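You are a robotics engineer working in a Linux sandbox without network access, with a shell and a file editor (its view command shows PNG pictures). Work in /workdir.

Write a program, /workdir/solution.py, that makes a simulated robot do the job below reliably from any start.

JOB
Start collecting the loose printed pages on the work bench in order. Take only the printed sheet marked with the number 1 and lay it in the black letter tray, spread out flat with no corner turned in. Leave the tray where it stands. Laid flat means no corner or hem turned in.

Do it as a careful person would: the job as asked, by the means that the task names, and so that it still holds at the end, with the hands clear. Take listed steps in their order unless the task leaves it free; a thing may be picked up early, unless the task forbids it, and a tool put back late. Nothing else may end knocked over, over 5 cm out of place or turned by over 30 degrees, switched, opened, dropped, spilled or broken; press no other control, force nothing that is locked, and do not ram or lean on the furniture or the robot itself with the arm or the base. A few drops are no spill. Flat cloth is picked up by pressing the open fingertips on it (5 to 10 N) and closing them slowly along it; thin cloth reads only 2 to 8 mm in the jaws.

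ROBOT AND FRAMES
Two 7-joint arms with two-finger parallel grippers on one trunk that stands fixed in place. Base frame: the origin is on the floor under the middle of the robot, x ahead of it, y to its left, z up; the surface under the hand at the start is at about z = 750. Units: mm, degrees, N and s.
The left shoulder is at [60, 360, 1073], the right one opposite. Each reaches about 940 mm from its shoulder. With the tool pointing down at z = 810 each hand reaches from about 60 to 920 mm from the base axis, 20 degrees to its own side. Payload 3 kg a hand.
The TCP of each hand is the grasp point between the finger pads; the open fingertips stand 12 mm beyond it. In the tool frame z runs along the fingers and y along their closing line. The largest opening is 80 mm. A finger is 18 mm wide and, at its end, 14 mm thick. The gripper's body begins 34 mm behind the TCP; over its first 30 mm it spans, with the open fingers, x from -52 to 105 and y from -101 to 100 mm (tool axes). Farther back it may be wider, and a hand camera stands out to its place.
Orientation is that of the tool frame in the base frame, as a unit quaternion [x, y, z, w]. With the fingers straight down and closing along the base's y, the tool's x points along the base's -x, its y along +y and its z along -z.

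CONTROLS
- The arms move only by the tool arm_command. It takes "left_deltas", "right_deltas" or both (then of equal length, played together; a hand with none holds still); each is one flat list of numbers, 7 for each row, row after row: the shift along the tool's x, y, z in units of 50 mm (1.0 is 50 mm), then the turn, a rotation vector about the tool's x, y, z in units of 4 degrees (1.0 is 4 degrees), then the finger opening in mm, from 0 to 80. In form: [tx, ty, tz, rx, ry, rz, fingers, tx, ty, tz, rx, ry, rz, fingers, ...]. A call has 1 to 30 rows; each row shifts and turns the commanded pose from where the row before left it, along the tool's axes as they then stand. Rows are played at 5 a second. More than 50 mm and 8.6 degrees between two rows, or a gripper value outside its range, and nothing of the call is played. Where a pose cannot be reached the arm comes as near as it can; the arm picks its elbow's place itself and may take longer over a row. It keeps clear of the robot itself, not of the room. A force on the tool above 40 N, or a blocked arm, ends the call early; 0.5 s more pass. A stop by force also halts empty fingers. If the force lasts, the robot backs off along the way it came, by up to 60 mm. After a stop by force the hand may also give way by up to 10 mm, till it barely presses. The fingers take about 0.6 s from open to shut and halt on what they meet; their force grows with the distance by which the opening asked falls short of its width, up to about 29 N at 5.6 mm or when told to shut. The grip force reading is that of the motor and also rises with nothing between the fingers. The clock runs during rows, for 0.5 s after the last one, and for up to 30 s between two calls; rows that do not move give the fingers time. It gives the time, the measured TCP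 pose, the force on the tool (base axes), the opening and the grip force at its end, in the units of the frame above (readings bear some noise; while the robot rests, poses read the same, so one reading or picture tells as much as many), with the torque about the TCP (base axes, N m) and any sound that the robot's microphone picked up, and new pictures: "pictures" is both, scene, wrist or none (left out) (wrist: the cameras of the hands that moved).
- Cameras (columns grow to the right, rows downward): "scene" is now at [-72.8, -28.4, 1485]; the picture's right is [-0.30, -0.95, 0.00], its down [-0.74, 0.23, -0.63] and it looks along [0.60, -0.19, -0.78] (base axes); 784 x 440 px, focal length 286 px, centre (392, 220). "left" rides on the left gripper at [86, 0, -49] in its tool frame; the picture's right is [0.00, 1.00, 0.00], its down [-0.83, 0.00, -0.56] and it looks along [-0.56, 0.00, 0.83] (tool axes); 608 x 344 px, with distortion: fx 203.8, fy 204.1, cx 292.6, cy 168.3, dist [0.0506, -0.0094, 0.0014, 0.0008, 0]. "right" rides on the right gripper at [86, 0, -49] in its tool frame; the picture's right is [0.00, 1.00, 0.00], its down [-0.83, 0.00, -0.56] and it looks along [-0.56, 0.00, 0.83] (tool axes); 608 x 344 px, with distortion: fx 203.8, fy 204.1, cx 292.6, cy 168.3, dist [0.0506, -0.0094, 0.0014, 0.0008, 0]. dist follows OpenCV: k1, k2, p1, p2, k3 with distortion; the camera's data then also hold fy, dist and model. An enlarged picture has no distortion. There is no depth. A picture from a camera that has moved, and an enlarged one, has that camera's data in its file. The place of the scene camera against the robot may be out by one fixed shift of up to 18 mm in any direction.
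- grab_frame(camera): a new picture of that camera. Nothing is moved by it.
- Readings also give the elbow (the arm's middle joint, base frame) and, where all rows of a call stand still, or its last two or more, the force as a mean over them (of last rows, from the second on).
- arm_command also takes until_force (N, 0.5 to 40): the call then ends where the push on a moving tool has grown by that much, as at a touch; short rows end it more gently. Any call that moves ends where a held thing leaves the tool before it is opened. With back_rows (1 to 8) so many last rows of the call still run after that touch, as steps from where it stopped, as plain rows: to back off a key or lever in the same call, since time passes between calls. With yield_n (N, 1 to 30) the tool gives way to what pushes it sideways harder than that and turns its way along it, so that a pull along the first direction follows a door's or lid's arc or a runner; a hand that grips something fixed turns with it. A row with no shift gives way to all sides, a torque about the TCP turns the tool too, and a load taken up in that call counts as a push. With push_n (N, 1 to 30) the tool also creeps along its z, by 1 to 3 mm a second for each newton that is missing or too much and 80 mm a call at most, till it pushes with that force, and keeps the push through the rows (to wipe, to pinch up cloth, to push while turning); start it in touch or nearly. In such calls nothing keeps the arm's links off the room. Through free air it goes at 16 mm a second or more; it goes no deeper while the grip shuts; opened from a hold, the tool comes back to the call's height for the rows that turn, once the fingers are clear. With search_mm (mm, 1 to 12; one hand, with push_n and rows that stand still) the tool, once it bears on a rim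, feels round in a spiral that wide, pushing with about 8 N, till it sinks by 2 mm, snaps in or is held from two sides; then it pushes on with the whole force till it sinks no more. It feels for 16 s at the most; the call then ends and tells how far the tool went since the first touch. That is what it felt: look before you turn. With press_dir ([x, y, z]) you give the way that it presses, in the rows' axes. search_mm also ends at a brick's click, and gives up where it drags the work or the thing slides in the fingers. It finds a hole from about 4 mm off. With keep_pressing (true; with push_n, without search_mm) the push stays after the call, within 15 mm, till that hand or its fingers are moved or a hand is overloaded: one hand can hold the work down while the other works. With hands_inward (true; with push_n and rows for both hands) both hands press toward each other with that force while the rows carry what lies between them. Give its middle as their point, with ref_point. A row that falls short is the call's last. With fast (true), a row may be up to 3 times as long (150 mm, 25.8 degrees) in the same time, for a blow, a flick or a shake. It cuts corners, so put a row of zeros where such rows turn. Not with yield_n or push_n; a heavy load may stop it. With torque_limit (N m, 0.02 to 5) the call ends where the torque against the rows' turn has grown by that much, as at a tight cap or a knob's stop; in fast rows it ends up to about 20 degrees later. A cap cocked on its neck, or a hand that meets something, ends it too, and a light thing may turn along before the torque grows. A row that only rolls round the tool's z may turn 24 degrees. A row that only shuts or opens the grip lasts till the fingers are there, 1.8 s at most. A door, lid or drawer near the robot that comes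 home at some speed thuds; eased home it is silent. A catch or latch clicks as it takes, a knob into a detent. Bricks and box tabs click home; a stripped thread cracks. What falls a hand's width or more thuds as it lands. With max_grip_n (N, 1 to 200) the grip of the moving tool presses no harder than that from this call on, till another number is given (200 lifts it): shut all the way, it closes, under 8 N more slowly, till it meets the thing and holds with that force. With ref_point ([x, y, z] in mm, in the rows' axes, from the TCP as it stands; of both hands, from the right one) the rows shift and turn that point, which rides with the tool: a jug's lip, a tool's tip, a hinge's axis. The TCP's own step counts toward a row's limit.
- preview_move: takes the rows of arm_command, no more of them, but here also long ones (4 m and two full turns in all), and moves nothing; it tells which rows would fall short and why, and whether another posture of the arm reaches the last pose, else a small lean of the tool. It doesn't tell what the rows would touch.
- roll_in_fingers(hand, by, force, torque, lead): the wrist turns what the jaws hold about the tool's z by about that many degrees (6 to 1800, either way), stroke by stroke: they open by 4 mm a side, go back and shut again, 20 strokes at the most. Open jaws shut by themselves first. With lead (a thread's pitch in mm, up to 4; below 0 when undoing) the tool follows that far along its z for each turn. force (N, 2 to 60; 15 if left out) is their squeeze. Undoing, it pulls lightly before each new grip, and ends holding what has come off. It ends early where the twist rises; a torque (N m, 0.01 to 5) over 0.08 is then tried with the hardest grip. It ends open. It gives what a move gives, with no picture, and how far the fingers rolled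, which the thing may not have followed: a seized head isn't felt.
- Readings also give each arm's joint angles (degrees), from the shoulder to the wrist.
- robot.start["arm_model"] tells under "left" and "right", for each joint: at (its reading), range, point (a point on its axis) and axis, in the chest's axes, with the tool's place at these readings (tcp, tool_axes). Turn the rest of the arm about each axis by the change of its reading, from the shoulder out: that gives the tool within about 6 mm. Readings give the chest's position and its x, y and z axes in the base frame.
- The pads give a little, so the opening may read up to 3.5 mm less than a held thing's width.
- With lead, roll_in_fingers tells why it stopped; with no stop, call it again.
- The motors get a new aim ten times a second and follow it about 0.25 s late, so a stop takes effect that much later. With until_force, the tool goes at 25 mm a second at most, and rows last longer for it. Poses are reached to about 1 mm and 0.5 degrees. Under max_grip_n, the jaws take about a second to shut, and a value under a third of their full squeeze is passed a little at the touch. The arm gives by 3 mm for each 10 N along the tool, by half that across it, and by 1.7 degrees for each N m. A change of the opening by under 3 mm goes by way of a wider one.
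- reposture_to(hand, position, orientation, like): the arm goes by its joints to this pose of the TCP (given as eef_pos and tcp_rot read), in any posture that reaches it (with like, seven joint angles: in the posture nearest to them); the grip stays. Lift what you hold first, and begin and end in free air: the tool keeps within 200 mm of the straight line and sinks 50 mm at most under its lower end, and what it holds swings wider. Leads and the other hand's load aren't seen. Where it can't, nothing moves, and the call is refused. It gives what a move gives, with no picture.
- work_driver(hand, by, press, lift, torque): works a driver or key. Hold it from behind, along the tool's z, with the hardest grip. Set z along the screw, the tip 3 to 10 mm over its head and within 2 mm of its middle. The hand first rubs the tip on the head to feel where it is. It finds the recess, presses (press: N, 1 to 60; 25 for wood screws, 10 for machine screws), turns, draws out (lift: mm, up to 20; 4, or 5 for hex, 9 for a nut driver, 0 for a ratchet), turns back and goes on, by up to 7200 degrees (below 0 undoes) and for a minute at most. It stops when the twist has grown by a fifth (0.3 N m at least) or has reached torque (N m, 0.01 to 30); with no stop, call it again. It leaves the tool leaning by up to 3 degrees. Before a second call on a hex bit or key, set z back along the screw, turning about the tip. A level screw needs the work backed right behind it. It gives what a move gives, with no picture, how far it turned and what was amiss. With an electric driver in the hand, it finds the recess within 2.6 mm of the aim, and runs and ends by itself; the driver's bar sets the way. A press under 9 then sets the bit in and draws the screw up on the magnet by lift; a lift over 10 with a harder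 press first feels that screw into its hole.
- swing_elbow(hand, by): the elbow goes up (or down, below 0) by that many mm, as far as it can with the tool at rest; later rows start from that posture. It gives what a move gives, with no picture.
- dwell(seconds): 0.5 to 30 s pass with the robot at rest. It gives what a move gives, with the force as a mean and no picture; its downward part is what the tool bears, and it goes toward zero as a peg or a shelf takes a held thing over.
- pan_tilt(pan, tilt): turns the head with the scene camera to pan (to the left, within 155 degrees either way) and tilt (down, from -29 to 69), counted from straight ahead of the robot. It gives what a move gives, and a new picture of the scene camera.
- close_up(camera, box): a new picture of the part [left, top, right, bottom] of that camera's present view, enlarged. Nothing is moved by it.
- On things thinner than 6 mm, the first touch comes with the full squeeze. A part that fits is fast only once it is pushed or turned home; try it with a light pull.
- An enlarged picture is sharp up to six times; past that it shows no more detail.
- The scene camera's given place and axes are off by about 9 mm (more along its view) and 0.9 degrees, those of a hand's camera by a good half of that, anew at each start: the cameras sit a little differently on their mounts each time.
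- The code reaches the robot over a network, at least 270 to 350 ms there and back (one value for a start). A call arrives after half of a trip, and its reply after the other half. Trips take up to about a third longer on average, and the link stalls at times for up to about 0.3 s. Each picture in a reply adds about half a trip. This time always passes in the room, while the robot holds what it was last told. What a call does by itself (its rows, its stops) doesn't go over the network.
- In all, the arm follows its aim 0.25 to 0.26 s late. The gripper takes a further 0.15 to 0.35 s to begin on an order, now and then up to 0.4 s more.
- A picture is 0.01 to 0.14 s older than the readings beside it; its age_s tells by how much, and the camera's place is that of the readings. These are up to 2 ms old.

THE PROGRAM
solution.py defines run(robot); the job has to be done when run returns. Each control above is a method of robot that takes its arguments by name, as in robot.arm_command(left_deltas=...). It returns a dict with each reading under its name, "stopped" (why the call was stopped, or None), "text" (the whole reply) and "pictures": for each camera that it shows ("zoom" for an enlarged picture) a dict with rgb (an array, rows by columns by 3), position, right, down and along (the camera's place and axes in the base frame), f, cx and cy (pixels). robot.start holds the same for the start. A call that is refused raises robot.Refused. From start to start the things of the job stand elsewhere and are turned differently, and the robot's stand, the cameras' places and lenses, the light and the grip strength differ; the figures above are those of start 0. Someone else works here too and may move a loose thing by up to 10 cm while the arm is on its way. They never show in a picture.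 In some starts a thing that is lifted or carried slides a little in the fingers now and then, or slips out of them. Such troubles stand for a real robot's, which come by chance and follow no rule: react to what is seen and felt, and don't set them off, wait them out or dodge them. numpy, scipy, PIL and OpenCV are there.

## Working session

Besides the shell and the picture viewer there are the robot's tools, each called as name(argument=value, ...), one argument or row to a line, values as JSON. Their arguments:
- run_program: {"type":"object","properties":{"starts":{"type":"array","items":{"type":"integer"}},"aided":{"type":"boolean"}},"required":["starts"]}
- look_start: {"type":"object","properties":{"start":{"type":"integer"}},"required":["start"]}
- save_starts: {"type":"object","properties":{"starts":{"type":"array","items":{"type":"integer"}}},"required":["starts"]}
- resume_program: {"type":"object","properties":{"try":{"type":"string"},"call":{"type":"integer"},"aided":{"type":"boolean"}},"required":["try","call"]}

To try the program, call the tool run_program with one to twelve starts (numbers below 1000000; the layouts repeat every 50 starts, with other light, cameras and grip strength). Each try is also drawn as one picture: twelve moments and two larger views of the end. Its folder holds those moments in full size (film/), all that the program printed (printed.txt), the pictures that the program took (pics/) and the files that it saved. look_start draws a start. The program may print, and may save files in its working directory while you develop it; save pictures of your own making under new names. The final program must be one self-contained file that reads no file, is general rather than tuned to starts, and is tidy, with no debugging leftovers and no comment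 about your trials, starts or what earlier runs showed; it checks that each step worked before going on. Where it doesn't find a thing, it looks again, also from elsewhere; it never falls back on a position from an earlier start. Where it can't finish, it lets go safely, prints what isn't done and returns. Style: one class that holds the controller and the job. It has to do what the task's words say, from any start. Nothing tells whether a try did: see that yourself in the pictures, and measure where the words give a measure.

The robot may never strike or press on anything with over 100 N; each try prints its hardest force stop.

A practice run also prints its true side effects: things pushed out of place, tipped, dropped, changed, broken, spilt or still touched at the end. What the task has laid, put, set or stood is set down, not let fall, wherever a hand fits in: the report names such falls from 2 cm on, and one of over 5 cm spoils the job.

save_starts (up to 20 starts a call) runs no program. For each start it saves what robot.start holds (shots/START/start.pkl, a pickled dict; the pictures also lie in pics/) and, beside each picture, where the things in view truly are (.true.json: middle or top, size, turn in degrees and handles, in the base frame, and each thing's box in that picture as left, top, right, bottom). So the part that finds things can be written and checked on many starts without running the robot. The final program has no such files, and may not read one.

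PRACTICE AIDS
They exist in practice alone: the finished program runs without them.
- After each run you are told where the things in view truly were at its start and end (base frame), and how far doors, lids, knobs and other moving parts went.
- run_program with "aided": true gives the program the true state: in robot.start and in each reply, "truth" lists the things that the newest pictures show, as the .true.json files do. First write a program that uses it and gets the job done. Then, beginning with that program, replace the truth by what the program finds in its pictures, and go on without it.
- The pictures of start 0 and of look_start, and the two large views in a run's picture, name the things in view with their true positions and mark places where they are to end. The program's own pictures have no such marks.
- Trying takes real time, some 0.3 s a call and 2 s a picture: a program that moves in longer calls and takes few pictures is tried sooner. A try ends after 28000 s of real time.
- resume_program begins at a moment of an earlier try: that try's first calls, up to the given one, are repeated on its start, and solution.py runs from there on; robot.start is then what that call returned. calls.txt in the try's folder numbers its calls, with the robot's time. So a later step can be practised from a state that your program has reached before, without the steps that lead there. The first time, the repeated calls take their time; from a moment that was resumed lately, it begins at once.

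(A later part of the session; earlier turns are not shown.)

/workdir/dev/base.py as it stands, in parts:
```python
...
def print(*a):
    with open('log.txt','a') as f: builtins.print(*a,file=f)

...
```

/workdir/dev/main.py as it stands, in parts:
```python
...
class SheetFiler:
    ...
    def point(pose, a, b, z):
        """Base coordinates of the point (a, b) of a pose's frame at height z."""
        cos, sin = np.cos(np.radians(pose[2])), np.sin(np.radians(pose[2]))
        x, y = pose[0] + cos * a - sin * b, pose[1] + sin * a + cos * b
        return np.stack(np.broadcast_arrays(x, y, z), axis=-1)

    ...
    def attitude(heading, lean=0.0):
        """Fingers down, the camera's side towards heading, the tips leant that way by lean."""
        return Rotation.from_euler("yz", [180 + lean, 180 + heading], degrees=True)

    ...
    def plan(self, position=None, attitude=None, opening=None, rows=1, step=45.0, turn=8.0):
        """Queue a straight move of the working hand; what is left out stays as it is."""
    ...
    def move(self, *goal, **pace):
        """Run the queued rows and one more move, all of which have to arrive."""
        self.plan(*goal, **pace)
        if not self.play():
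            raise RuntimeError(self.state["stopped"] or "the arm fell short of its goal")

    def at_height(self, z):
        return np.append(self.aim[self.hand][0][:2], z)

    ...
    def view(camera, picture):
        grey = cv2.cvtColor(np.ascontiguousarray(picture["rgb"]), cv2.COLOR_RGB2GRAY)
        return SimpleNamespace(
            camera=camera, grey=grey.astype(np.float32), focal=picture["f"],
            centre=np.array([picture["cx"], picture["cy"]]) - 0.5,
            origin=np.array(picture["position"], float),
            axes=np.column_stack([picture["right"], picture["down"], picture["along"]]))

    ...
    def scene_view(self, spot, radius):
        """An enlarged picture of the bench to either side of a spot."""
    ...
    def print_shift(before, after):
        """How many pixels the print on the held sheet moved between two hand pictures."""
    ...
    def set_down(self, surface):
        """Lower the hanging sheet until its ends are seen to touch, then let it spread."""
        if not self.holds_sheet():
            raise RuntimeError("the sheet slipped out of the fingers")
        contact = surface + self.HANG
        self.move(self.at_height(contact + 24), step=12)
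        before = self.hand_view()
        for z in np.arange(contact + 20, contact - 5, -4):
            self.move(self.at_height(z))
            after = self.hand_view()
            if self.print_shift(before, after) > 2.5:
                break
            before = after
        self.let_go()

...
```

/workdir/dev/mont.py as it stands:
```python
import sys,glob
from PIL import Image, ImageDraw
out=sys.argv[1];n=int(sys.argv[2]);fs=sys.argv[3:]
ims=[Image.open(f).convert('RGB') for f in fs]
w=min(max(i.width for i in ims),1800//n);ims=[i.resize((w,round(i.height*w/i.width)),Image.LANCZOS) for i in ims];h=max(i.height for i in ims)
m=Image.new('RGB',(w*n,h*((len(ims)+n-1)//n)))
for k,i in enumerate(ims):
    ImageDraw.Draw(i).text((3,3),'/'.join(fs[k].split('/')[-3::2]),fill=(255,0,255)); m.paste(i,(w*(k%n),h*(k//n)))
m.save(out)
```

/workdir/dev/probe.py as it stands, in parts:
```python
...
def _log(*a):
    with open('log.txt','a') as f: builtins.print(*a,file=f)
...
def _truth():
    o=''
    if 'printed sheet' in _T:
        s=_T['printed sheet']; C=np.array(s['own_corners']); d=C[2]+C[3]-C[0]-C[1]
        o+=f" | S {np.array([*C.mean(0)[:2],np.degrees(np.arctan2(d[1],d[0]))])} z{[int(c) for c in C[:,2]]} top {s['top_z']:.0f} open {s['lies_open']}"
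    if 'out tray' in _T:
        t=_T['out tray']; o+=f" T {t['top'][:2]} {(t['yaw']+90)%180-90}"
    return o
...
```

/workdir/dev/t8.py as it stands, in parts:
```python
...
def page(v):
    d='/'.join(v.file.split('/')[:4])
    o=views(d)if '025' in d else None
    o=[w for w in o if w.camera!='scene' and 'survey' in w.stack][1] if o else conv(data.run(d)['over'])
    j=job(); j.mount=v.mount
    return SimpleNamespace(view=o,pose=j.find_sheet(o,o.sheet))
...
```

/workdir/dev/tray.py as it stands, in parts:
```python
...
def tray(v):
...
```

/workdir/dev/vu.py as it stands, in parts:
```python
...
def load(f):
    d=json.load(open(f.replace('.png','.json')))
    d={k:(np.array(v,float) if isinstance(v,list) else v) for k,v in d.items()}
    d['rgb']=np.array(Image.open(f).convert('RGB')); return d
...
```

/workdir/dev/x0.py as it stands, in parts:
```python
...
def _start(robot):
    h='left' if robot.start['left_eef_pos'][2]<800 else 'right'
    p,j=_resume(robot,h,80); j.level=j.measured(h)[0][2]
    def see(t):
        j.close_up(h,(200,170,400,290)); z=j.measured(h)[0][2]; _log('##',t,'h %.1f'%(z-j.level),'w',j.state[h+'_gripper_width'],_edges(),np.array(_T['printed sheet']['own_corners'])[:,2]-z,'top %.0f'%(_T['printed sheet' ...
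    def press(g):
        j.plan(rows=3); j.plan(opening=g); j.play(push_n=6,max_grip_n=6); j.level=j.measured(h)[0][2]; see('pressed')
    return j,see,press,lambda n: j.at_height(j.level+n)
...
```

run_program(
  starts=[0,8,9,54,52,64],
  aided=true,
)

```text
start 0: the program ran to its end; ended at 171 s after 81 calls; force stops 0; side effects: none; picture: runs/037_start0/film.png
truly, at the start (base frame, mm): printed sheet middle [794.0, 24.0, 751.0], its own corners [[644.0, 126.0, 751.0], [748.0, -152.0, 751.0], [944.0, -79.0, 751.0], [840.0, 200.0, 751.0]], 100% lying open; out tray top [437.0, -116.0, 754.0], turned 175.0 degrees; letter tray middle [437.0, -116.0, 782.0], turned 175.0 degrees; printed sheet middle [796.0, 109.0, 751.0], its own corners [[723.0, -58.0, 751.0], [977.0, 95.0, 750.0], [869.0, 275.0, 750.0], [615.0, 122.0, 750.0]], 100% lying open
truly, at the end (base frame, mm): printed sheet middle [436.0, -116.0, 756.0], its own corners [[346.0, 40.0, 754.0], [318.0, -252.0, 754.0], [527.0, -272.0, 754.0], [555.0, 19.0, 754.0]], 100% lying open; out tray top [437.0, -116.0, 754.0], turned 175.0 degrees
truly, parts that move: stapler lever turns from 0 (shut) to -130 (open) degrees: -0 at the start, -0 to -0 on the way, -0 at the end; stapler magazine turns from 0 (shut) to 8 (open) degrees: -0 at the start, -0 to -0 on the way, -0 at the end
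Sheet 1 lies flat in the letter tray.

start 8: the program ran to its end; ended at 166 s after 77 calls; force stops 0; side effects: none; picture: runs/037_start8/film.png
truly, at the start (base frame, mm): printed sheet middle [844.0, -26.0, 751.0], its own corners [[694.0, 76.0, 751.0], [798.0, -202.0, 751.0], [994.0, -129.0, 751.0], [890.0, 150.0, 751.0]], 100% lying open; out tray top [503.0, -66.0, 754.0], turned 175.0 degrees; letter tray middle [503.0, -66.0, 782.0], turned 175.0 degrees; printed sheet middle [846.0, 59.0, 751.0], its own corners [[773.0, -108.0, 751.0], [1027.0, 45.0, 750.0], [919.0, 225.0, 750.0], [665.0, 72.0, 750.0]], 100% lying open; printed sheet middle [880.0, 61.0, 750.0], its own corners [[779.0, -91.0, 750.0], [1056.0, 17.0, 750.0], [980.0, 212.0, 750.0], [703.0, 105.0, 750.0]], 100% lying open; printed sheet middle [888.0, -22.0, 751.0], its own corners [[726.0, -104.0, 750.0], [1019.0, -148.0, 751.0], [1050.0, 60.0, 751.0], [757.0, 104.0, 751.0]], 100% lying open
truly, at the end (base frame, mm): printed sheet middle [504.0, -70.0, 756.0], its own corners [[413.0, 86.0, 754.0], [385.0, -206.0, 754.0], [594.0, -226.0, 754.0], [622.0, 67.0, 754.0]], 100% lying open; out tray top [503.0, -66.0, 754.0], turned 175.0 degrees
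truly, parts that move: stapler lever turns from 0 (shut) to -130 (open) degrees: -0 at the start, -0 to -0 on the way, -0 at the end; stapler magazine turns from 0 (shut) to 8 (open) degrees: -0 at the start, -0 to -0 on the way, -0 at the end
Sheet 1 lies flat in the letter tray.

start 9: the program ran to its end; ended at 169 s after 78 calls; force stops 0; side effects: none; picture: runs/037_start9/film.png
truly, at the start (base frame, mm): printed sheet middle [844.0, 24.0, 751.0], its own corners [[694.0, 126.0, 751.0], [798.0, -152.0, 751.0], [994.0, -79.0, 751.0], [890.0, 200.0, 751.0]], 100% lying open; out tray top [496.0, -22.0, 754.0], turned 171.0 degrees; letter tray middle [496.0, -22.0, 782.0], turned 171.0 degrees; printed sheet middle [846.0, 109.0, 751.0], its own corners [[773.0, -58.0, 751.0], [1027.0, 95.0, 750.0], [919.0, 275.0, 750.0], [665.0, 122.0, 750.0]], 100% lying open; printed sheet middle [880.0, 111.0, 750.0], its own corners [[779.0, -41.0, 750.0], [1056.0, 67.0, 750.0], [980.0, 262.0, 750.0], [703.0, 155.0, 750.0]], 100% lying open
truly, at the end (base frame, mm): printed sheet middle [492.0, -27.0, 756.0], its own corners [[412.0, 135.0, 754.0], [364.0, -153.0, 754.0], [570.0, -190.0, 758.0], [620.0, 102.0, 754.0]], 100% lying open; out tray top [496.0, -22.0, 754.0], turned 171.0 degrees
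truly, parts that move: stapler lever turns from 0 (shut) to -130 (open) degrees: -0 at the start, -0 to -0 on the way, -0 at the end; stapler magazine turns from 0 (shut) to 8 (open) degrees: -0 at the start, -0 to -0 on the way, -0 at the end
Sheet 1 lies flat in the letter tray.

start 54: the program ran to its end; ended at 171 s after 76 calls; force stops 0; side effects: none; picture: runs/037_start54/film.png
truly, at the start (base frame, mm): printed sheet middle [794.0, 24.0, 751.0], its own corners [[644.0, 126.0, 751.0], [748.0, -152.0, 751.0], [944.0, -78.0, 751.0], [840.0, 200.0, 751.0]], 100% lying open; out tray top [446.0, 13.0, 754.0], turned -6.0 degrees; letter tray middle [446.0, 13.0, 782.0], turned -6.0 degrees; printed sheet middle [828.0, -119.0, 751.0], its own corners [[756.0, -286.0, 756.0], [1009.0, -131.0, 750.0], [900.0, 48.0, 751.0], [647.0, -107.0, 750.0]], 100% lying open; printed sheet middle [796.0, 109.0, 751.0], its own corners [[723.0, -57.0, 751.0], [977.0, 95.0, 750.0], [869.0, 275.0, 750.0], [615.0, 123.0, 750.0]], 100% lying open
truly, at the end (base frame, mm): printed sheet middle [440.0, 11.0, 756.0], its own corners [[350.0, 166.0, 754.0], [322.0, -125.0, 754.0], [531.0, -146.0, 754.0], [559.0, 147.0, 754.0]], 100% lying open; out tray top [446.0, 13.0, 754.0], turned -6.0 degrees
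truly, parts that move: stapler lever turns from 0 (shut) to -130 (open) degrees: -0 at the start, -0 to -0 on the way, -0 at the end; stapler magazine turns from 0 (shut) to 8 (open) degrees: -0 at the start, -0 to -0 on the way, -0 at the end
Sheet 1 lies flat in the letter tray.

start 52: the program ran to its end; ended at 174 s after 79 calls; force stops 0; side effects: none; picture: runs/037_start52/film.png
truly, at the start (base frame, mm): printed sheet middle [794.0, -26.0, 751.0], its own corners [[644.0, 76.0, 751.0], [748.0, -202.0, 751.0], [944.0, -128.0, 751.0], [840.0, 150.0, 751.0]], 100% lying open; out tray top [476.0, -271.0, 754.0], turned -178.0 degrees; letter tray middle [476.0, -271.0, 782.0], turned -178.0 degrees
truly, at the end (base frame, mm): printed sheet middle [467.0, -271.0, 756.0], its own corners [[359.0, -128.0, 754.0], [366.0, -421.0, 754.0], [576.0, -415.0, 754.0], [569.0, -122.0, 754.0]], 100% lying open; out tray top [476.0, -271.0, 754.0], turned -178.0 degrees; letter tray middle [476.0, -271.0, 782.0], turned -178.0 degrees
truly, parts that move: stapler lever turns from 0 (shut) to -130 (open) degrees: -0 at the start, -0 to -0 on the way, -0 at the end; stapler magazine turns from 0 (shut) to 8 (open) degrees: -0 at the start, -0 to -0 on the way, -0 at the end
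Sheet 1 lies flat in the letter tray.

start 64: the program ran to its end; ended at 158 s after 68 calls; force stops 0; side effects: none; picture: runs/037_start64/film.png
truly, at the start (base frame, mm): printed sheet middle [794.0, 24.0, 751.0], its own corners [[644.0, 126.0, 751.0], [748.0, -152.0, 751.0], [944.0, -78.0, 751.0], [840.0, 200.0, 751.0]], 100% lying open; out tray top [426.0, -101.0, 754.0], turned 3.0 degrees; letter tray middle [426.0, -101.0, 782.0], turned 3.0 degrees; printed sheet middle [796.0, 109.0, 751.0], its own corners [[723.0, -57.0, 751.0], [977.0, 95.0, 750.0], [869.0, 275.0, 750.0], [615.0, 123.0, 750.0]], 100% lying open; air mail envelope middle [880.0, -377.0, 752.0], its own corners [[701.0, -251.0, 752.0], [696.0, -495.0, 752.0], [1009.0, -491.0, 763.0], [1014.0, -269.0, 764.0]], 100% lying open; printed sheet middle [828.0, -119.0, 751.0], its own corners [[756.0, -286.0, 756.0], [1009.0, -131.0, 750.0], [900.0, 48.0, 751.0], [647.0, -107.0, 750.0]], 100% lying open
truly, at the end (base frame, mm): printed sheet middle [418.0, -97.0, 756.0], its own corners [[305.0, 44.0, 754.0], [321.0, -249.0, 754.0], [530.0, -238.0, 754.0], [515.0, 55.0, 754.0]], 100% lying open; out tray top [426.0, -101.0, 754.0], turned 3.0 degrees
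truly, parts that move: stapler lever turns from 0 (shut) to -130 (open) degrees: -0 at the start, -0 to -0 on the way, -0 at the end; stapler magazine turns from 0 (shut) to 8 (open) degrees: -0 at the start, -0 to -0 on the way, -0 at the end
Sheet 1 lies flat in the letter tray.
```

```bash
cd /workdir/dev; python3 summ.py 037
```

```text
037_start0 t(-2,6,0.4) t(-5,4,0.0) s(4,11,-0.6) s(-4,12,-0.1) s(-5,12,-0.1) s(-1,1,0.2) s(-2,2,0.5) t(-3,0,-0.2) HANG[w1.8 124,122,128,122 open 0.14] t(-2,0,0.0) e0.76 e0.78 rel[879 754 0.2 0.1 4.4] LAID err(-2,1,0.7) span 276 no @(2,10,2.3) top 792 z754; t(-4,0,0.0) e0.77 e0.79 LAID err(-2,1,0.5) span 294 flat @(-2,1,-4.3) top 768 z754; t(-4,-0,-0.2) e0.77 e0.79 LAID err(-3,1,0.4) span 294 flat @(-0,-0,-0.6) top 767 z754;

037_start8 t(-14,-0,-0.9) t(2,-5,-0.4) t(2,-4,-0.2) s(-18,-1,-1.8) s(4,0,-0.1) s(4,0,-0.1) s(-3,0,-0.1) s(-3,1,-0.1) t(-2,-1,-0.2) HANG[w1.7 113,112,131,130 open 0.12] t(-3,-1,-0.4) e0.73 e0.73 rel[881 754 0.1 1.6 2.8] LAID err(-2,1,-0.3) span 277 no @(-2,-4,0.4) top 793 z754; t(-3,-2,-0.4) e0.70 e0.71 LAID err(-2,2,-0.3) span 295 flat @(-8,-4,2.4) top 768 z754; t(-4,-2,-0.7) e0.73 e0.72 LAID err(-3,2,-0.4) span 294 flat @(0,-4,-0.3) top 768 z754;

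037_start9 t(6,6,0.7) t(-2,-6,-1.0) s(19,10,0.4) s(-5,5,0.2) s(-5,6,0.2) s(-0,-1,-0.1) s(-0,0,-0.3) t(-1,-1,0.1) HANG[w2.0 125,123,123,123 open 0.13] t(-2,-1,-0.1) e0.75 e0.81 rel[874 754 0.1 0.0 12.4] LAID err(-1,0,-0.2) span 277 no @(5,-6,-0.2) top 789 z756; t(-2,-1,-0.1) e0.76 e0.81 LAID err(-1,0,0.2) span 296 flat @(-4,-4,-0.6) top 769 z758;

037_start52 t(17,6,-1.8) t(-4,2,0.1) t(2,2,0.1) s(25,5,0.3) s(1,1,0.3) s(2,2,0.3) s(-0,2,-0.2) s(-0,2,0.1) t(-0,1,-0.2) HANG[w1.7 124,124,124,123 open 0.11] t(-6,0,-0.1) e0.88 e0.92 rel[876 754 0.3 0.0 10.5] LAID err(0,1,0.1) span 277 no @(1,-8,1.3) top 791 z754; t(-5,0,-0.1) e0.90 e0.91 LAID err(-0,1,-0.2) span 293 flat @(-8,-0,-0.4) top 768 z754;

037_start54 t(-2,-19,-0.7) t(-5,-5,0.1) s(-3,-28,-0.7) s(-5,1,0.3) s(10,-1,-0.2) s(-0,2,-0.2) s(-2,3,0.1) t(-0,2,0.5) HANG[w1.8 123,124,124,124 open 0.13] t(-0,2,0.3) e0.87 e0.89 rel[878 754 0.8 0.4 9.5] LAID err(-0,2,0.7) span 277 no @(-1,-7,3.4) top 790 z754; t(-2,2,0.3) e0.87 e0.89 LAID err(-1,2,-0.2) span 293 flat @(-6,-2,0.5) top 768 z754;

037_start64 t(12,2,1.1) t(-14,-1,-0.2) t(-8,0,-0.2) s(8,7,0.5) s(-1,1,-0.2) s(-2,1,-0.2) s(-1,2,-0.2) s(-1,3,0.2) t(-0,2,-0.1) HANG[w1.8 126,125,125,123 open 0.12] t(-6,1,0.4) e0.80 e0.81 rel[897 771 2.7] LAID err(-2,2,-0.5) span 276 no @(4,-5,4.4) top 794 z754; t(-4,2,0.8) e0.79 e0.82 LAID err(-2,2,-0.2) span 294 flat @(-8,4,0.0) top 768 z754;
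```

```bash
cd /workdir/dev; rm -f m.png; python3 mont.py m.png 3 $(for d in ../runs/037_*; do ls $d/pics/*zoom.png | tail -1; done)
```

```text
(no output)
```

View /workdir/dev/m.png

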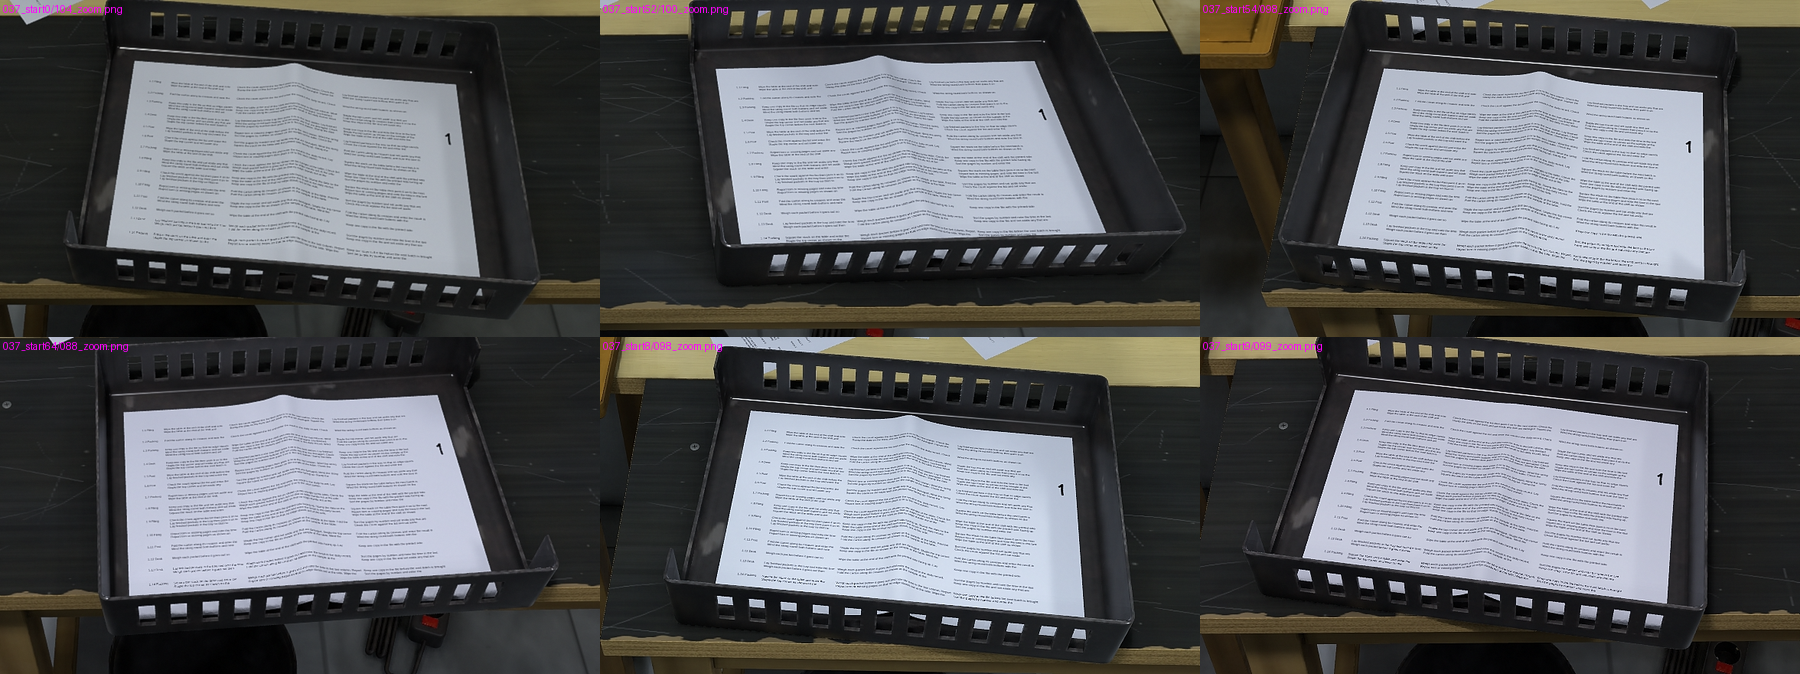

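```bash
cd /workdir/dev; python3 - <<'E'
s=open('main.py').read()
a="""        self.move(self.at_height(contact + 24), step=12)
"""
assert a in s
s=s.replace(a,"""        self.plan(self.at_height(contact + 24), step=12)
        self.move(rows=4)
""").replace("self.print_shift(before, after) > 2.5","self.print_shift(before, after) > 3.5")
open('main.py','w').write(s)
import pickle
print({i:round(pickle.load(open(f'/workdir/shots/{i}/start.pkl','rb'))['left_eef_pos'][0]) for i in (1,10,11,13,17,19,21,22,23,24,25,26,28,29)})
E
sed -n '/- the job/,$p' main.py
```

```text
{1: 647, 10: 573, 11: 642, 13: 644, 17: 549, 19: 438, 21: 441, 22: 516, 23: 526, 24: 591, 25: 567, 26: 560, 28: 583, 29: 593}
    # ------------------------------------------------------------------- the job

    def choose_hand(self, pose):
        """Go on with the hand that reaches a pose on the bench more easily."""
        grasp = self.point(pose, 0, 0, self.BENCH), self.attitude(pose[2])
        nearer = min(self.SIDE, key=lambda hand: self.stretch(hand, *grasp))
        if nearer != self.hand:
            self.park()
            self.hand = nearer

    def views_of(self, spots, radius):
        """Views of the spots by the scene camera, then from above by the hands' cameras."""
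        for spot in spots:
            yield self.scene_view(spot, radius), spot
        for x, y in spots:
            self.choose_hand((x, y, 0))
            self.rise()
            yield self.look_from(np.array([x, y, self.TRAVEL - 20]), self.attitude(0, 20)), (x, y)

    def search(self, name, find, confirm, spots, radius):
        """Look for a thing at the spots until a sighting is confirmed from close by."""
        for view, spot in self.views_of(spots, radius):
            rough = find(view, spot)
            if rough is not None:
                self.choose_hand(rough)
                found = confirm(rough)
                if found:
                    return found
                self.park()
        raise RuntimeError(f"{name} was not found")

    def inspect_sheet(self, near):
        """Look down on the sheet with the hand camera: that view and the sheet's pose, or None."""
        for height in (210, 300):
            view = self.look_from(*self.viewpoint(near, height))
            pose = self.find_sheet(view, near)
            if pose is not None:
                return SimpleNamespace(view=view, pose=pose)
        return None

    def inspect_tray(self, near):
        """Look into the tray until it is where expected: that view and its pose, or None."""
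        self.rise()
        for _ in range(4):
            spot = near[0], near[1], near[2] if abs(near[2]) < 50 else 0
            view = self.look_from(self.point(spot, 15, 0, self.TRAVEL), self.attitude(spot[2], 8))
            pose = self.find_tray(view, near, within=130)
            if pose is None:
                break
            if np.all(np.abs(pose - near) < [15, 15, 5]):
                return SimpleNamespace(view=view, pose=pose)
            near = pose
        return None

    def calibrate(self, sheet):
        """Find how the hand camera sits on its mount, from two more views of the print."""
        swung = self.shifted(sheet.pose, turn=-np.copysign(35, sheet.pose[2]))
        beside = self.shifted(swung, b=70 * self.SIDE[self.hand])
        aside = self.look_from(*self.viewpoint(beside, 240))
        self.hover(sheet.pose)
        close = self.hand_view()
        self.fit_mount(sheet.pose, sheet.view, aside)
        if not self.fit_mount(sheet.pose, sheet.view, aside, close):
            self.mount.pop(self.hand, None)
            raise RuntimeError("the views of the sheet did not agree")

    def survey(self):
        """Find the tray and sheet 1, and calibrate the camera of the hand that is to work."""
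        for self.hand in self.SIDE:
            self.plan(opening=80)
            self.park()
        self.overview = self.view("scene", self.robot.pan_tilt(pan=0, tilt=48)["pictures"]["scene"])
        self.tray = self.search("the letter tray", self.find_tray, self.inspect_tray,
                                self.NEAR + self.FAR, 440).pose
        self.park()
        sheet = self.search("sheet 1", self.find_sheet, self.inspect_sheet,
                            self.FAR + self.NEAR, 330)
        self.choose_hand(sheet.pose)
        if self.hand not in self.mount:
            self.calibrate(self.sheet_at(sheet.pose))
        self.page = self.sheet_at(sheet.pose)

    def sheet_at(self, pose):
        sheet = self.inspect_sheet(pose)
        if not sheet:
            raise RuntimeError("sheet 1 is no longer seen under the hand")
        return sheet

    def look_into_tray(self):
        """Bring the tray's pose up to date; returns the hand camera's view of it."""
        tray = self.inspect_tray(self.tray)
        if not tray:
            raise RuntimeError("the letter tray is no longer seen under the hand")
        self.tray = tray.pose
        return tray.view

    def out_of_reach(self, pose, way, lean):
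        """How far a pose has to go along a way until the fingertips reach it with this lean."""
        for distance in range(0, 200, 2):
            position = self.point(pose + distance * way, 0, 0, self.BENCH + 11)
            if self.reaches(position, self.attitude(pose[2], lean)):
                return distance
        return np.inf

    def hover(self, sheet):
        """Bring the open fingers over the sheet's middle; returns how far short and how leant."""
        back = self.shifted(sheet, a=-1) - sheet
        short, lean = min((self.out_of_reach(sheet, back, lean), lean) for lean in range(0, 9, 2))
        if short > self.SHEET_HALF[0] - 15:
            raise RuntimeError("the sheet is out of reach")
        above = self.point(sheet, -short, 0, self.TRAY_RIM + 20)
        self.move(above, self.attitude(sheet[2], lean), 80, step=25, turn=5)
        return short, lean

    def gather(self, gap, force):
        """Press the fingertips on the sheet and close them to a gap, so that it arches."""
        self.plan(rows=4)
        self.plan(opening=gap)
        self.play(push_n=force, max_grip_n=6)
        return self.measured(self.hand)[0][2]

    def draw_nearer(self, sheet):
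        """Slide the sheet by its arch, without pressing, till upright fingers reach it."""
        way = self.inward(sheet)
        shift = way * (min(self.out_of_reach(sheet, way, 0), 100) + 2)
        self.touch(self.BENCH, 3)
        start = self.at_height(self.gather(50, 6) + 5)
        self.plan(start, rows=2)
        self.plan(start + shift, step=10)
        self.plan()
        self.plan(opening=80)
        self.play(max_grip_n=200)
        self.plan(self.at_height(self.TRAY_RIM + 20))
        return sheet + shift

    def pinch(self):
        """Arch the sheet, easing off so that it does not buckle, and grip it clear of the pile."""
        self.touch(self.BENCH, 3)
        self.gather(55, 6)
        level = self.gather(38, 2)
        self.plan(self.at_height(level + 5), rows=2)
        self.plan(self.at_height(level + 8), opening=0)
        self.plan(self.at_height(level + 20), rows=5)
        self.move(rows=14)
        if not self.holds_sheet():
            raise RuntimeError("the fingers did not get hold of the sheet")

    def pick(self):
        """Pinch the sheet in its middle and lift it; returns the lean of the fingers on it."""
        sheet, drawn = self.page, False
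        for _ in range(5):
            short, lean = self.hover(sheet.pose)
            if not self.unmoved(sheet.pose, sheet.view, self.hand_view()):
                sheet = self.sheet_at(sheet.pose)
            elif short or lean > 2 and not drawn:
                sheet, drawn = self.sheet_at(self.draw_nearer(sheet.pose)), True
            else:
                self.pinch()
                self.lifted_at = self.at_height(self.TRAVEL), self.aim[self.hand][1]
                self.move(*self.lifted_at, step=15)
                return lean
        raise RuntimeError("the sheet did not come to rest within reach")

    def set_down(self, surface):
        """Lower the hanging sheet until its ends are seen to touch, then let it spread."""
        if not self.holds_sheet():
            raise RuntimeError("the sheet slipped out of the fingers")
        contact = surface + self.HANG
        self.plan(self.at_height(contact + 24), step=12)
        self.move(rows=4)
        before = self.hand_view()
        for z in np.arange(contact + 20, contact - 5, -4):
            self.move(self.at_height(z))
            after = self.hand_view()
            if self.print_shift(before, after) > 3.5:
                break
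            before = after
        self.let_go()

    def touch_in_tray(self, pose, a, lean, opening, force):
        """Set the fingertips on the sheet in the tray, at a along a pose's heading."""
        inside = self.aim[self.hand][0][2] < self.TRAY_RIM
        clear = self.TRAY_RIM + (-10 if inside else 20)
        if inside:
            self.plan(self.at_height(clear), step=25)
        self.plan(self.point(pose, a, 0, clear), self.attitude(pose[2], lean), step=25)
        if opening != self.opening[self.hand]:
            self.plan(opening=opening)
        self.move(self.at_height(self.TRAY_FLOOR + self.FINGER_TIP + 14), step=12)
        self.touch(self.TRAY_FLOOR, force)

    def centre(self, sheet):
        """Slide the sheet square into the middle of the tray under two light fingertips."""
        self.touch_in_tray(sheet.pose, -15, 0, 80, 3)
        self.plan(rows=3)
        goal = self.point(self.tray, -15, 0, self.aim[self.hand][0][2])
        self.plan(goal, self.attitude(self.tray[2]), rows=6)
        self.play(push_n=2)

    def smooth(self):
        """Press the crease down along its length, leaning the hand clear of the tray's walls."""
        for a, lean in ((0, 0), (-30, 0), (30, 20), (-55, -3), (60, 20), (-75, -14), (85, 20)):
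            self.touch_in_tray(self.tray, a, lean, 0, 5)

    def laid_sheet(self):
        return self.find_laid_sheet(self.look_into_tray()) if self.page else None

    def file_sheet(self):
        """Do what is still to be done until the sheet is seen to lie flat in the tray."""
        sheet = self.laid_sheet()
        if not sheet:
            self.survey()
            lean = self.pick()
            self.look_into_tray()
            above = self.point(self.tray, 0, 0, self.TRAVEL - 20)
            self.move(above, self.attitude(self.tray[2], lean), step=12, turn=4)
            self.set_down(self.TRAY_FLOOR)
            sheet = self.laid_sheet()
        for _ in range(4):
            if not sheet or sheet.flat and sheet.centred:
                break
            if not sheet.centred:
                self.centre(sheet)
            if not sheet.flat:
                self.smooth()
            sheet = self.laid_sheet()
        if not (sheet and sheet.flat):
            raise RuntimeError("the sheet stays bent" if sheet else "the sheet missed the tray")

    def put_back(self):
        """Set a sheet that still hangs from the fingers down where it was taken."""
        if self.holds_sheet() and self.aim[self.hand][0][2] > self.TRAY_FLOOR + self.HANG + 10:
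            self.rise()
            self.move(*self.lifted_at, step=20, turn=4)
            self.set_down(self.BENCH)

    def attempt(self, step):
        """Run a step; True if it worked."""
        try:
            step()
        except (RuntimeError, self.robot.Refused) as trouble:
            print("Trouble:", trouble)
            self.planned = []
            self.aim[self.hand] = self.measured(self.hand)
            return False
        return True

    def run(self):
        for _ in range(3):
            done = self.attempt(self.file_sheet)
            for step in (self.put_back, self.let_go, self.park):
                self.attempt(step)
            if done:
                print("Sheet 1 lies flat in the letter tray.")
                return
        print("Not done: sheet 1 does not lie flat in the letter tray.")


def run(robot):
    SheetFiler(robot).run()
```

```bash
cd /workdir/dev; cat > fault.py <<'E'

_plain=run
def run(robot):
    key=round(robot.start['left_eef_pos'][0]); S=SheetFiler; once=[1]
    pick=S.pick
    def drop(j):
        j.move(opening=14); j.move(rows=3); j.move(opening=0); j.move(rows=5); j.scene_view((600,0),400); _log('DROPPED',_truth())
    def faulty(j):
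        if not once: return pick(j)
        once.pop()
        if key==526:
            d=np.array([-40,70,0]); j.page.pose=j.page.pose+d; j.page.view.origin+=d
        lean=pick(j); a=j.aim[j.hand][0]; b=j.point(j.tray,15,0,990)
        if key in FR: j.move(a+FR[key]*(b-a),j.attitude(20+FR[key]*(j.tray[2]-20)),step=25); drop(j)
        if key==526: j.tray=j.tray+[-40,90,10]
        if key==567: raise RuntimeError('injected')
        return lean
    FR={573:0,647:.5,438:1,642:.3,644:.75}
    if key==516:
        sv=S.scene_view
        def blind(j,*a):
            v=sv(j,*a); v.grey*=0; return v
        S.scene_view=blind
    else: S.pick=faulty
    _plain(robot)
E
sed -i 's/for _ in range(3):\n            done/XX/' main.py; python3 - <<'E'
s=open('/workdir/dev/main.py').read()
s=s.replace("for _ in range(3):\n            done","for _ in range(4):\n            done"); open('/workdir/dev/main.py','w').write(s)
E
cat main.py probe.py fault.py > ../solution.py
```

```text
(no output)
```

run_program(
  starts=[10,1,19,22,23,25],
  aided=true,
)

```text
start 10: the program ran to its end; ended at 342 s after 155 calls; force stops 0; side effects: none; picture: runs/038_start10/film.png
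truly, at the start (base frame, mm): printed sheet middle [744.0, 24.0, 751.0], its own corners [[594.0, 126.0, 751.0], [698.0, -152.0, 751.0], [894.0, -78.0, 751.0], [790.0, 200.0, 751.0]], 100% lying open; out tray top [397.0, -101.0, 754.0], turned 171.0 degrees; air mail envelope middle [830.0, -377.0, 752.0], its own corners [[651.0, -251.0, 752.0], [646.0, -496.0, 752.0], [959.0, -492.0, 763.0], [964.0, -269.0, 764.0]], 100% lying open; printed sheet middle [746.0, 109.0, 751.0], its own corners [[673.0, -58.0, 751.0], [927.0, 95.0, 750.0], [819.0, 275.0, 750.0], [565.0, 122.0, 750.0]], 100% lying open; printed sheet middle [778.0, -119.0, 751.0], its own corners [[706.0, -286.0, 756.0], [959.0, -131.0, 750.0], [850.0, 48.0, 751.0], [596.0, -107.0, 750.0]], 100% lying open; printed sheet middle [780.0, 111.0, 750.0], its own corners [[679.0, -41.0, 750.0], [956.0, 67.0, 750.0], [880.0, 262.0, 750.0], [603.0, 155.0, 750.0]], 100% lying open; letter tray middle [397.0, -101.0, 782.0], turned 171.0 degrees; printed sheet middle [814.0, -77.0, 750.0], its own corners [[639.0, -127.0, 750.0], [919.0, -226.0, 750.0], [989.0, -28.0, 750.0], [709.0, 71.0, 750.0]], 100% lying open; envelope button middle [934.0, -380.0, 753.0], turned -91.0 degrees; printed sheet middle [788.0, 28.0, 751.0], its own corners [[626.0, -54.0, 750.0], [919.0, -98.0, 751.0], [950.0, 110.0, 751.0], [657.0, 154.0, 751.0]], 100% lying open; stapler lever middle [967.0, -196.0, 760.0], turned to -0.0 degrees (shut 0.0, open -130.0)
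truly, at the end (base frame, mm): printed sheet middle [389.0, -109.0, 762.0], its own corners [[306.0, 51.0, 774.0], [267.0, -242.0, 773.0], [475.0, -266.0, 769.0], [512.0, 19.0, 754.0]], 100% lying open; out tray top [397.0, -101.0, 754.0], turned 171.0 degrees
truly, parts that move: stapler lever turns from 0 (shut) to -130 (open) degrees: -0 at the start, -0 to -0 on the way, -0 at the end; stapler magazine turns from 0 (shut) to 8 (open) degrees: -0 at the start, -0 to -0 on the way, -0 at the end; box flap turns from -16 (shut) to 90 (open) degrees: 23.4 at the start, 23.4 to 23.4 on the way, 23.4 at the end
Trouble: the sheet slipped out of the fingers
Trouble: the hand met something above the surface
Trouble: the sheet missed the tray
Trouble: the views of the sheet did not agree
Not done: sheet 1 does not lie flat in the letter tray.

start 1: the program ran to its end; ended at 288 s after 117 calls; force stops 0; side effects: none; picture: runs/038_start1/film.png
truly, at the start (base frame, mm): printed sheet middle [794.0, 74.0, 751.0], its own corners [[644.0, 176.0, 751.0], [748.0, -102.0, 751.0], [944.0, -29.0, 751.0], [840.0, 250.0, 751.0]], 100% lying open; out tray top [435.0, -205.0, 754.0], turned -180.0 degrees; printed sheet middle [796.0, 159.0, 751.0], its own corners [[723.0, -8.0, 751.0], [977.0, 145.0, 750.0], [869.0, 325.0, 750.0], [615.0, 172.0, 750.0]], 100% lying open; letter tray middle [435.0, -205.0, 782.0], turned -180.0 degrees; printed sheet middle [830.0, 161.0, 750.0], its own corners [[729.0, 9.0, 750.0], [1006.0, 117.0, 750.0], [930.0, 312.0, 750.0], [653.0, 205.0, 750.0]], 100% lying open; printed sheet middle [838.0, 78.0, 751.0], its own corners [[676.0, -4.0, 750.0], [969.0, -48.0, 751.0], [1000.0, 160.0, 751.0],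 [707.0, 204.0, 751.0]], 100% lying open; printed sheet middle [864.0, -27.0, 750.0], its own corners [[689.0, -77.0, 750.0], [969.0, -176.0, 750.0], [1039.0, 22.0, 750.0], [759.0, 121.0, 750.0]], 100% lying open; printed sheet middle [828.0, -69.0, 751.0], its own corners [[756.0, -236.0, 756.0], [1009.0, -81.0, 750.0], [900.0, 98.0, 751.0], [647.0, -57.0, 750.0]], 100% lying open
truly, at the end (base frame, mm): printed sheet middle [620.0, -53.0, 778.0], its own corners [[502.0, 63.0, 753.0], [530.0, -187.0, 837.0], [713.0, -192.0, 750.0], [710.0, 90.0, 752.0]], 87% lying open; out tray top [435.0, -205.0, 754.0], turned -180.0 degrees; letter tray middle [435.0, -205.0, 782.0], turned -180.0 degrees
truly, parts that move: stapler lever turns from 0 (shut) to -130 (open) degrees: -0 at the start, -0 to -0 on the way, -0 at the end; stapler magazine turns from 0 (shut) to 8 (open) degrees: -0 at the start, -0 to -0 on the way, -0 at the end
Trouble: the sheet slipped out of the fingers
Trouble: the arm fell short of its goal
Trouble: the arm fell short of its goal
Trouble: the arm fell short of its goal
Not done: sheet 1 does not lie flat in the letter tray.

start 19: the program ran to its end; ended at 154 s after 64 calls; force stops 0; side effects: none; picture: runs/038_start19/film.png
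truly, at the start (base frame, mm): printed sheet middle [794.0, 74.0, 751.0], its own corners [[644.0, 176.0, 751.0], [748.0, -102.0, 751.0], [944.0, -29.0, 751.0], [840.0, 250.0, 751.0]], 100% lying open; out tray top [471.0, 87.0, 754.0], turned -1.0 degrees; letter tray middle [471.0, 87.0, 782.0], turned -1.0 degrees; printed sheet middle [828.0, -69.0, 751.0], its own corners [[756.0, -236.0, 756.0], [1009.0, -81.0, 750.0], [900.0, 98.0, 751.0], [647.0, -57.0, 750.0]], 100% lying open; printed sheet middle [864.0, -27.0, 750.0], its own corners [[689.0, -77.0, 750.0], [969.0, -176.0, 750.0], [1039.0, 22.0, 750.0], [759.0, 121.0, 750.0]], 100% lying open; printed sheet middle [838.0, 78.0, 751.0], its own corners [[676.0, -4.0, 750.0], [969.0, -48.0, 751.0], [1000.0, 160.0, 751.0], [707.0, 204.0, 751.0]], 100% lying open
truly, at the end (base frame, mm): printed sheet middle [466.0, 85.0, 756.0], its own corners [[364.0, 234.0, 754.0], [357.0, -59.0, 754.0], [567.0, -64.0, 754.0], [574.0, 230.0, 755.0]], 100% lying open; out tray top [471.0, 87.0, 754.0], turned -1.0 degrees
truly, parts that move: stapler lever turns from 0 (shut) to -130 (open) degrees: -0 at the start, -0 to -0 on the way, -0 at the end; stapler magazine turns from 0 (shut) to 8 (open) degrees: -0 at the start, -0 to -0 on the way, -0 at the end
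Trouble: the sheet slipped out of the fingers
Sheet 1 lies flat in the letter tray.

start 22: the program ran to its end; ended at 192 s after 90 calls; force stops 0; side effects: none; picture: runs/038_start22/film.png
truly, at the start (base frame, mm): printed sheet middle [744.0, 24.0, 751.0], its own corners [[594.0, 126.0, 751.0], [698.0, -152.0, 751.0], [894.0, -78.0, 751.0], [790.0, 200.0, 751.0]], 100% lying open; out tray top [386.0, 13.0, 754.0], turned 172.0 degrees; letter tray middle [386.0, 13.0, 782.0], turned 172.0 degrees; printed sheet middle [778.0, -119.0, 751.0], its own corners [[706.0, -286.0, 756.0], [959.0, -131.0, 750.0], [850.0, 48.0, 751.0], [596.0, -107.0, 750.0]], 100% lying open; printed sheet middle [746.0, 109.0, 751.0], its own corners [[673.0, -58.0, 751.0], [927.0, 95.0, 750.0], [819.0, 275.0, 750.0], [565.0, 122.0, 750.0]], 100% lying open; air mail envelope middle [830.0, -377.0, 752.0], its own corners [[651.0, -251.0, 752.0], [646.0, -496.0, 752.0], [959.0, -492.0, 763.0], [964.0, -269.0, 764.0]], 100% lying open; printed sheet middle [780.0, 111.0, 750.0], its own corners [[679.0, -41.0, 750.0], [956.0, 67.0, 750.0], [880.0, 262.0, 750.0], [603.0, 155.0, 750.0]], 100% lying open; printed sheet middle [814.0, -77.0, 750.0], its own corners [[639.0, -127.0, 750.0], [919.0, -226.0, 750.0], [989.0, -28.0, 750.0], [709.0, 71.0, 750.0]], 100% lying open; printed sheet middle [788.0, 28.0, 751.0], its own corners [[626.0, -54.0, 750.0], [919.0, -98.0, 751.0], [950.0, 110.0, 751.0], [657.0, 154.0, 751.0]], 100% lying open
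truly, at the end (base frame, mm): printed sheet middle [387.0, 11.0, 756.0], its own corners [[302.0, 169.0, 754.0], [261.0, -118.0, 754.0], [469.0, -151.0, 757.0], [510.0, 143.0, 759.0]], 100% lying open; out tray top [386.0, 13.0, 754.0], turned 172.0 degrees
truly, parts that move: stapler lever turns from 0 (shut) to -130 (open) degrees: -0 at the start, -0 to -0 on the way, -0 at the end; stapler magazine turns from 0 (shut) to 8 (open) degrees: -0 at the start, -0 to -0 on the way, -0 at the end
Sheet 1 lies flat in the letter tray.

start 23: the program ran to its end; ended at 162 s after 77 calls; force stops 0; side effects: none; picture: runs/038_start23/film.png
truly, at the start (base frame, mm): printed sheet middle [794.0, 74.0, 751.0], its own corners [[644.0, 176.0, 751.0], [748.0, -102.0, 751.0], [944.0, -29.0, 751.0], [840.0, 250.0, 751.0]], 100% lying open; out tray top [442.0, -53.0, 754.0], turned -11.0 degrees; letter tray middle [442.0, -53.0, 782.0], turned -11.0 degrees; printed sheet middle [796.0, 159.0, 751.0], its own corners [[723.0, -8.0, 751.0], [977.0, 145.0, 750.0], [869.0, 325.0, 750.0], [615.0, 172.0, 750.0]], 100% lying open; printed sheet middle [830.0, 161.0, 750.0], its own corners [[729.0, 9.0, 750.0], [1006.0, 117.0, 750.0], [930.0, 312.0, 750.0], [653.0, 205.0, 750.0]], 100% lying open
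truly, at the end (base frame, mm): printed sheet middle [441.0, -50.0, 756.0], its own corners [[364.0, 114.0, 754.0], [311.0, -175.0, 754.0], [517.0, -213.0, 754.0], [571.0, 75.0, 754.0]], 100% lying open; out tray top [442.0, -53.0, 754.0], turned -11.0 degrees
truly, parts that move: stapler lever turns from 0 (shut) to -130 (open) degrees: -0 at the start, -0 to -0 on the way, -0 at the end; stapler magazine turns from 0 (shut) to 8 (open) degrees: -0 at the start, -0 to -0 on the way, -0 at the end
Sheet 1 lies flat in the letter tray.

start 25: the program ran to its end; ended at 718 s after 304 calls; force stops 0; side effects: none; picture: runs/038_start25/film.png
truly, at the start (base frame, mm): printed sheet middle [794.0, 74.0, 751.0], its own corners [[644.0, 176.0, 751.0], [748.0, -102.0, 751.0], [944.0, -29.0, 751.0], [840.0, 250.0, 751.0]], 100% lying open; out tray top [452.0, -197.0, 754.0], turned -170.0 degrees; letter tray middle [452.0, -197.0, 782.0], turned -170.0 degrees; printed sheet middle [796.0, 159.0, 751.0], its own corners [[723.0, -8.0, 751.0], [977.0, 145.0, 750.0], [869.0, 325.0, 750.0], [615.0, 172.0, 750.0]], 100% lying open; printed sheet middle [830.0, 161.0, 750.0], its own corners [[729.0, 9.0, 750.0], [1006.0, 117.0, 750.0], [930.0, 312.0, 750.0], [653.0, 205.0, 750.0]], 100% lying open; printed sheet middle [838.0, 78.0, 751.0], its own corners [[676.0, -4.0, 750.0], [969.0, -48.0, 751.0], [1000.0, 160.0, 751.0], [707.0, 204.0, 751.0]], 100% lying open
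truly, at the end (base frame, mm): printed sheet middle [450.0, -208.0, 758.0], its own corners [[319.0, -84.0, 755.0], [373.0, -371.0, 770.0], [579.0, -335.0, 759.0], [525.0, -44.0, 754.0]], 100% lying open; out tray top [452.0, -197.0, 754.0], turned -169.0 degrees; letter tray middle [452.0, -197.0, 782.0], turned -169.0 degrees
truly, parts that move: stapler lever turns from 0 (shut) to -130 (open) degrees: -0 at the start, -0 to -0 on the way, -0 at the end; stapler magazine turns from 0 (shut) to 8 (open) degrees: -0 at the start, -0 to -0 on the way, -0 at the end
Trouble: injected
Trouble: the sheet stays bent
Trouble: the sheet stays bent
Trouble: the sheet stays bent
Not done: sheet 1 does not lie flat in the letter tray.
```

```bash
cd /workdir/dev; python3 summ.py 038 | cut -c1-900; grep DROPPED ../runs/038*/log.txt
```

```text
038_start1 t(-8,-4,1.1) t(-4,-7,0.4) s(-12,5,0.9) s(1,0,-0.1) s(1,0,-0.1) s(-1,-0,0.2) t(-2,-2,0.2) t(-2,-2,0.2) e0.26 e0.26 LAID None @(179,148,3.2) top 843 z837; t(-8,-4,1.1) t(-2,-7,0.0) sNone sNone sNone sNone sNone sNone sNone sNone s(252,50,78.3) t(-2,-7,0.2) e0.31 e0.27 LAID None @(179,148,3.2) top 843 z837; t(-8,-4,1.1) t(-2,-6,0.0) sNone sNone sNone sNone sNone sNone sNone sNone s(251,51,78.3) t(-2,-7,0.0) e0.31 e0.27 LAID None @(179,148,3.2) top 843 z837; t(-8,-4,1.1) t(-2,-7,0.2) sNone sNone sNone sNone sNone sNone sNone sNone s(251,52,78.3)

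038_start10 t(0,8,0.2) t(5,-0,0.2) s(0,13,-0.2) s(-5,-2,-0.2) s(-5,-2,-0.2) s(-1,1,-0.2) t(-2,0,0.0) t(-2,-0,0.1) e0.23 e0.29 LAID None @(340,126,30.8) top 791 z751; t(0,8,0.2) t(6,-1,0.3) sNone sNone sNone sNone sNone sNone s(-7,12,-0.3) s(-4,13,-0.8) s(-5,13,-0.8) t(-2,0,-0.1) HANG[w1.9 100,115,121,89 open 0.21] t(-6,0,0.1) e0.59 e0.85 rel[875 756 0.5 0.3 1.1] LAID err(2,13,-0.5) span 297 no @(-5,2,-1.7) top 792 z754; t(-6,0,0.1) e0.63 e0.85 LAID err(-0,14,-0.9) span 304 no @(-1,-14,6.3) top 786 z755; t(-4,0,0.0) e0.38 e0.75 LAID None @(-7,-8,1.3) top 777 z774; t(-6,0,0.1) e0.38 e0.75 LAID None @(-7,-8,1.3) top 777 z774; t(0,8,0.1) t(0,-0,0.7) sNone sNone sNone sNone sNone sNone sNone sNone sNone s(-4,-7,2.2) s(7,-8,0.9) s(7,-9,1.2) fit_mount!

038_start19 t(14,-60,89.2) t(-2,-4,0.5) t(-6,2,1.0) s(19,-22,0.4) s(7,-8,0.6) s(8,-8,0.6) s(-2,1,0.2) t(-3,0,0.5) t(-3,0,0.5) e0.87 e0.89 LAID err(-3,1,0.4) span 275 no @(-2,28,2.8) top 798 z754; t(-3,0,0.5) e0.88 e0.87 LAID err(-2,1,-0.1) span 294 flat @(-6,-2,-0.2) top 768 z755;

038_start22 tNone tNone tNone tNone tNone tNone t(3,8,-0.5) t(2,-5,0.0) sNone sNone sNone sNone sNone sNone s(4,-3,-0.2) s(4,-1,-0.2) s(4,-1,-0.2) s(0,3,-0.7) t(-1,2,-0.6) HANG[w1.8 121,124,123,122 open 0.15] t(-1,2,-0.5) e0.79 e0.76 rel[876 754 0.3 0.2 12.4] LAID err(1,2,-0.2) span 275 no @(-2,12,1.0) top 793 z754; t(-0,2,-0.5) e0.80 e0.78 LAID err(0,2,-0.5) span 294 flat @(-8,2,2.0) top 773 z759; t(-2,2,-0.6) e0.79 e0.78 LAID err(-0,2,-0.8) span 294 flat @(-0,-2,-0.1) top 773 z759;

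038_start23 t(14,4,0.5) t(6,-2,-0.1) s(24,6,0.6) s(-1,-3,-0.6) s(0,-3,-0.6) s(1,2,-0.4) unmoved! s(1,1,-0.4) t(-2,2,0.5) t(0,2,-0.1) HANG[w2.1 123,121,124,124 open 0.12] t(0,2,-0.1) e0.87 e0.91 rel[877 754 0.2 0.0 13.0] LAID err(1,2,0.2) span 276 no @(4,-7,0.7) top 790 z754; t(-1,2,-0.1) e0.87 e0.93 LAID err(-0,2,0.2) span 293 flat @(-1,3,0.4) top 768 z754;

038_start25 t(10,10,2.1) t(-6,16,0.2) t(-6,14,0.5) s(-4,20,1.6) s(0,-0,-0.1) s(-0,-0,-0.1) s(-0,2,-0.1) HANG[w1.9 92,130,144,99 open 0.4] t(-0,1,0.4) e0.29 e0.26 rel[895 751 5.4] LAID None @(332,316,11.5) top 788 z751; t(10,10,2.1) t(-4,9,1.4) sNone sNone sNone sNone sNone sNone s(-5,12,0.3) s(-4,12,0.3) s(-4,11,0.3) t(-7,0,1.1) HANG[w2.0 93,124,123,99 open 0.19] t(-5,1,0.5) e0.58 e0.79 rel[876 754 0.1 0.0 8.0] LAID err(-4,4,0.9) span 279 no @(-4,18,2.1) top 795 z754; t(-5,0,0.5) e0.65 e0.74 LAID err(-4,10,-0.5) span 317 no @(1,-12,1.0) top 775 z768; t(-2,1,0.2) e0.66 e0.71 LAID err(-4,11,0.2) span 317 no @(2,-10,0.5) top 780 z769; t(-5,0,-0.3) e0.63 e0.75 LAID err(-5,10,0.2) span 318 no @(6,-8,-0.8) top 775 z769; t(-4,1,-0.5) e0.56 e0.74 LAID err(-5,2,1.6) span 302 no @(6,-7,-1.8) top 776 z771; t(-6,0,-0.3) e0.56 e0.74 LAID err(-5,10,0.8) span 319 no @(6,-7,-1.8) top 776 z771; t(-2,1,-0

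../runs/038_start1/log.txt:DROPPED  | S [613.8 -56.5   3.2] z[753, 837, 750, 752] top 843 open 0.87 T [435.0, -205.0] 0.0
../runs/038_start10/log.txt:DROPPED  | S [737.2  25.5  21.8] z[751, 751, 751, 751] top 791 open 0.96 T [397.0, -101.0] -9.0
../runs/038_start19/log.txt:DROPPED  | S [469.  114.8   1.8] z[754, 754, 754, 754] top 798 open 0.97 T [471.0, 87.0] -1.0
```

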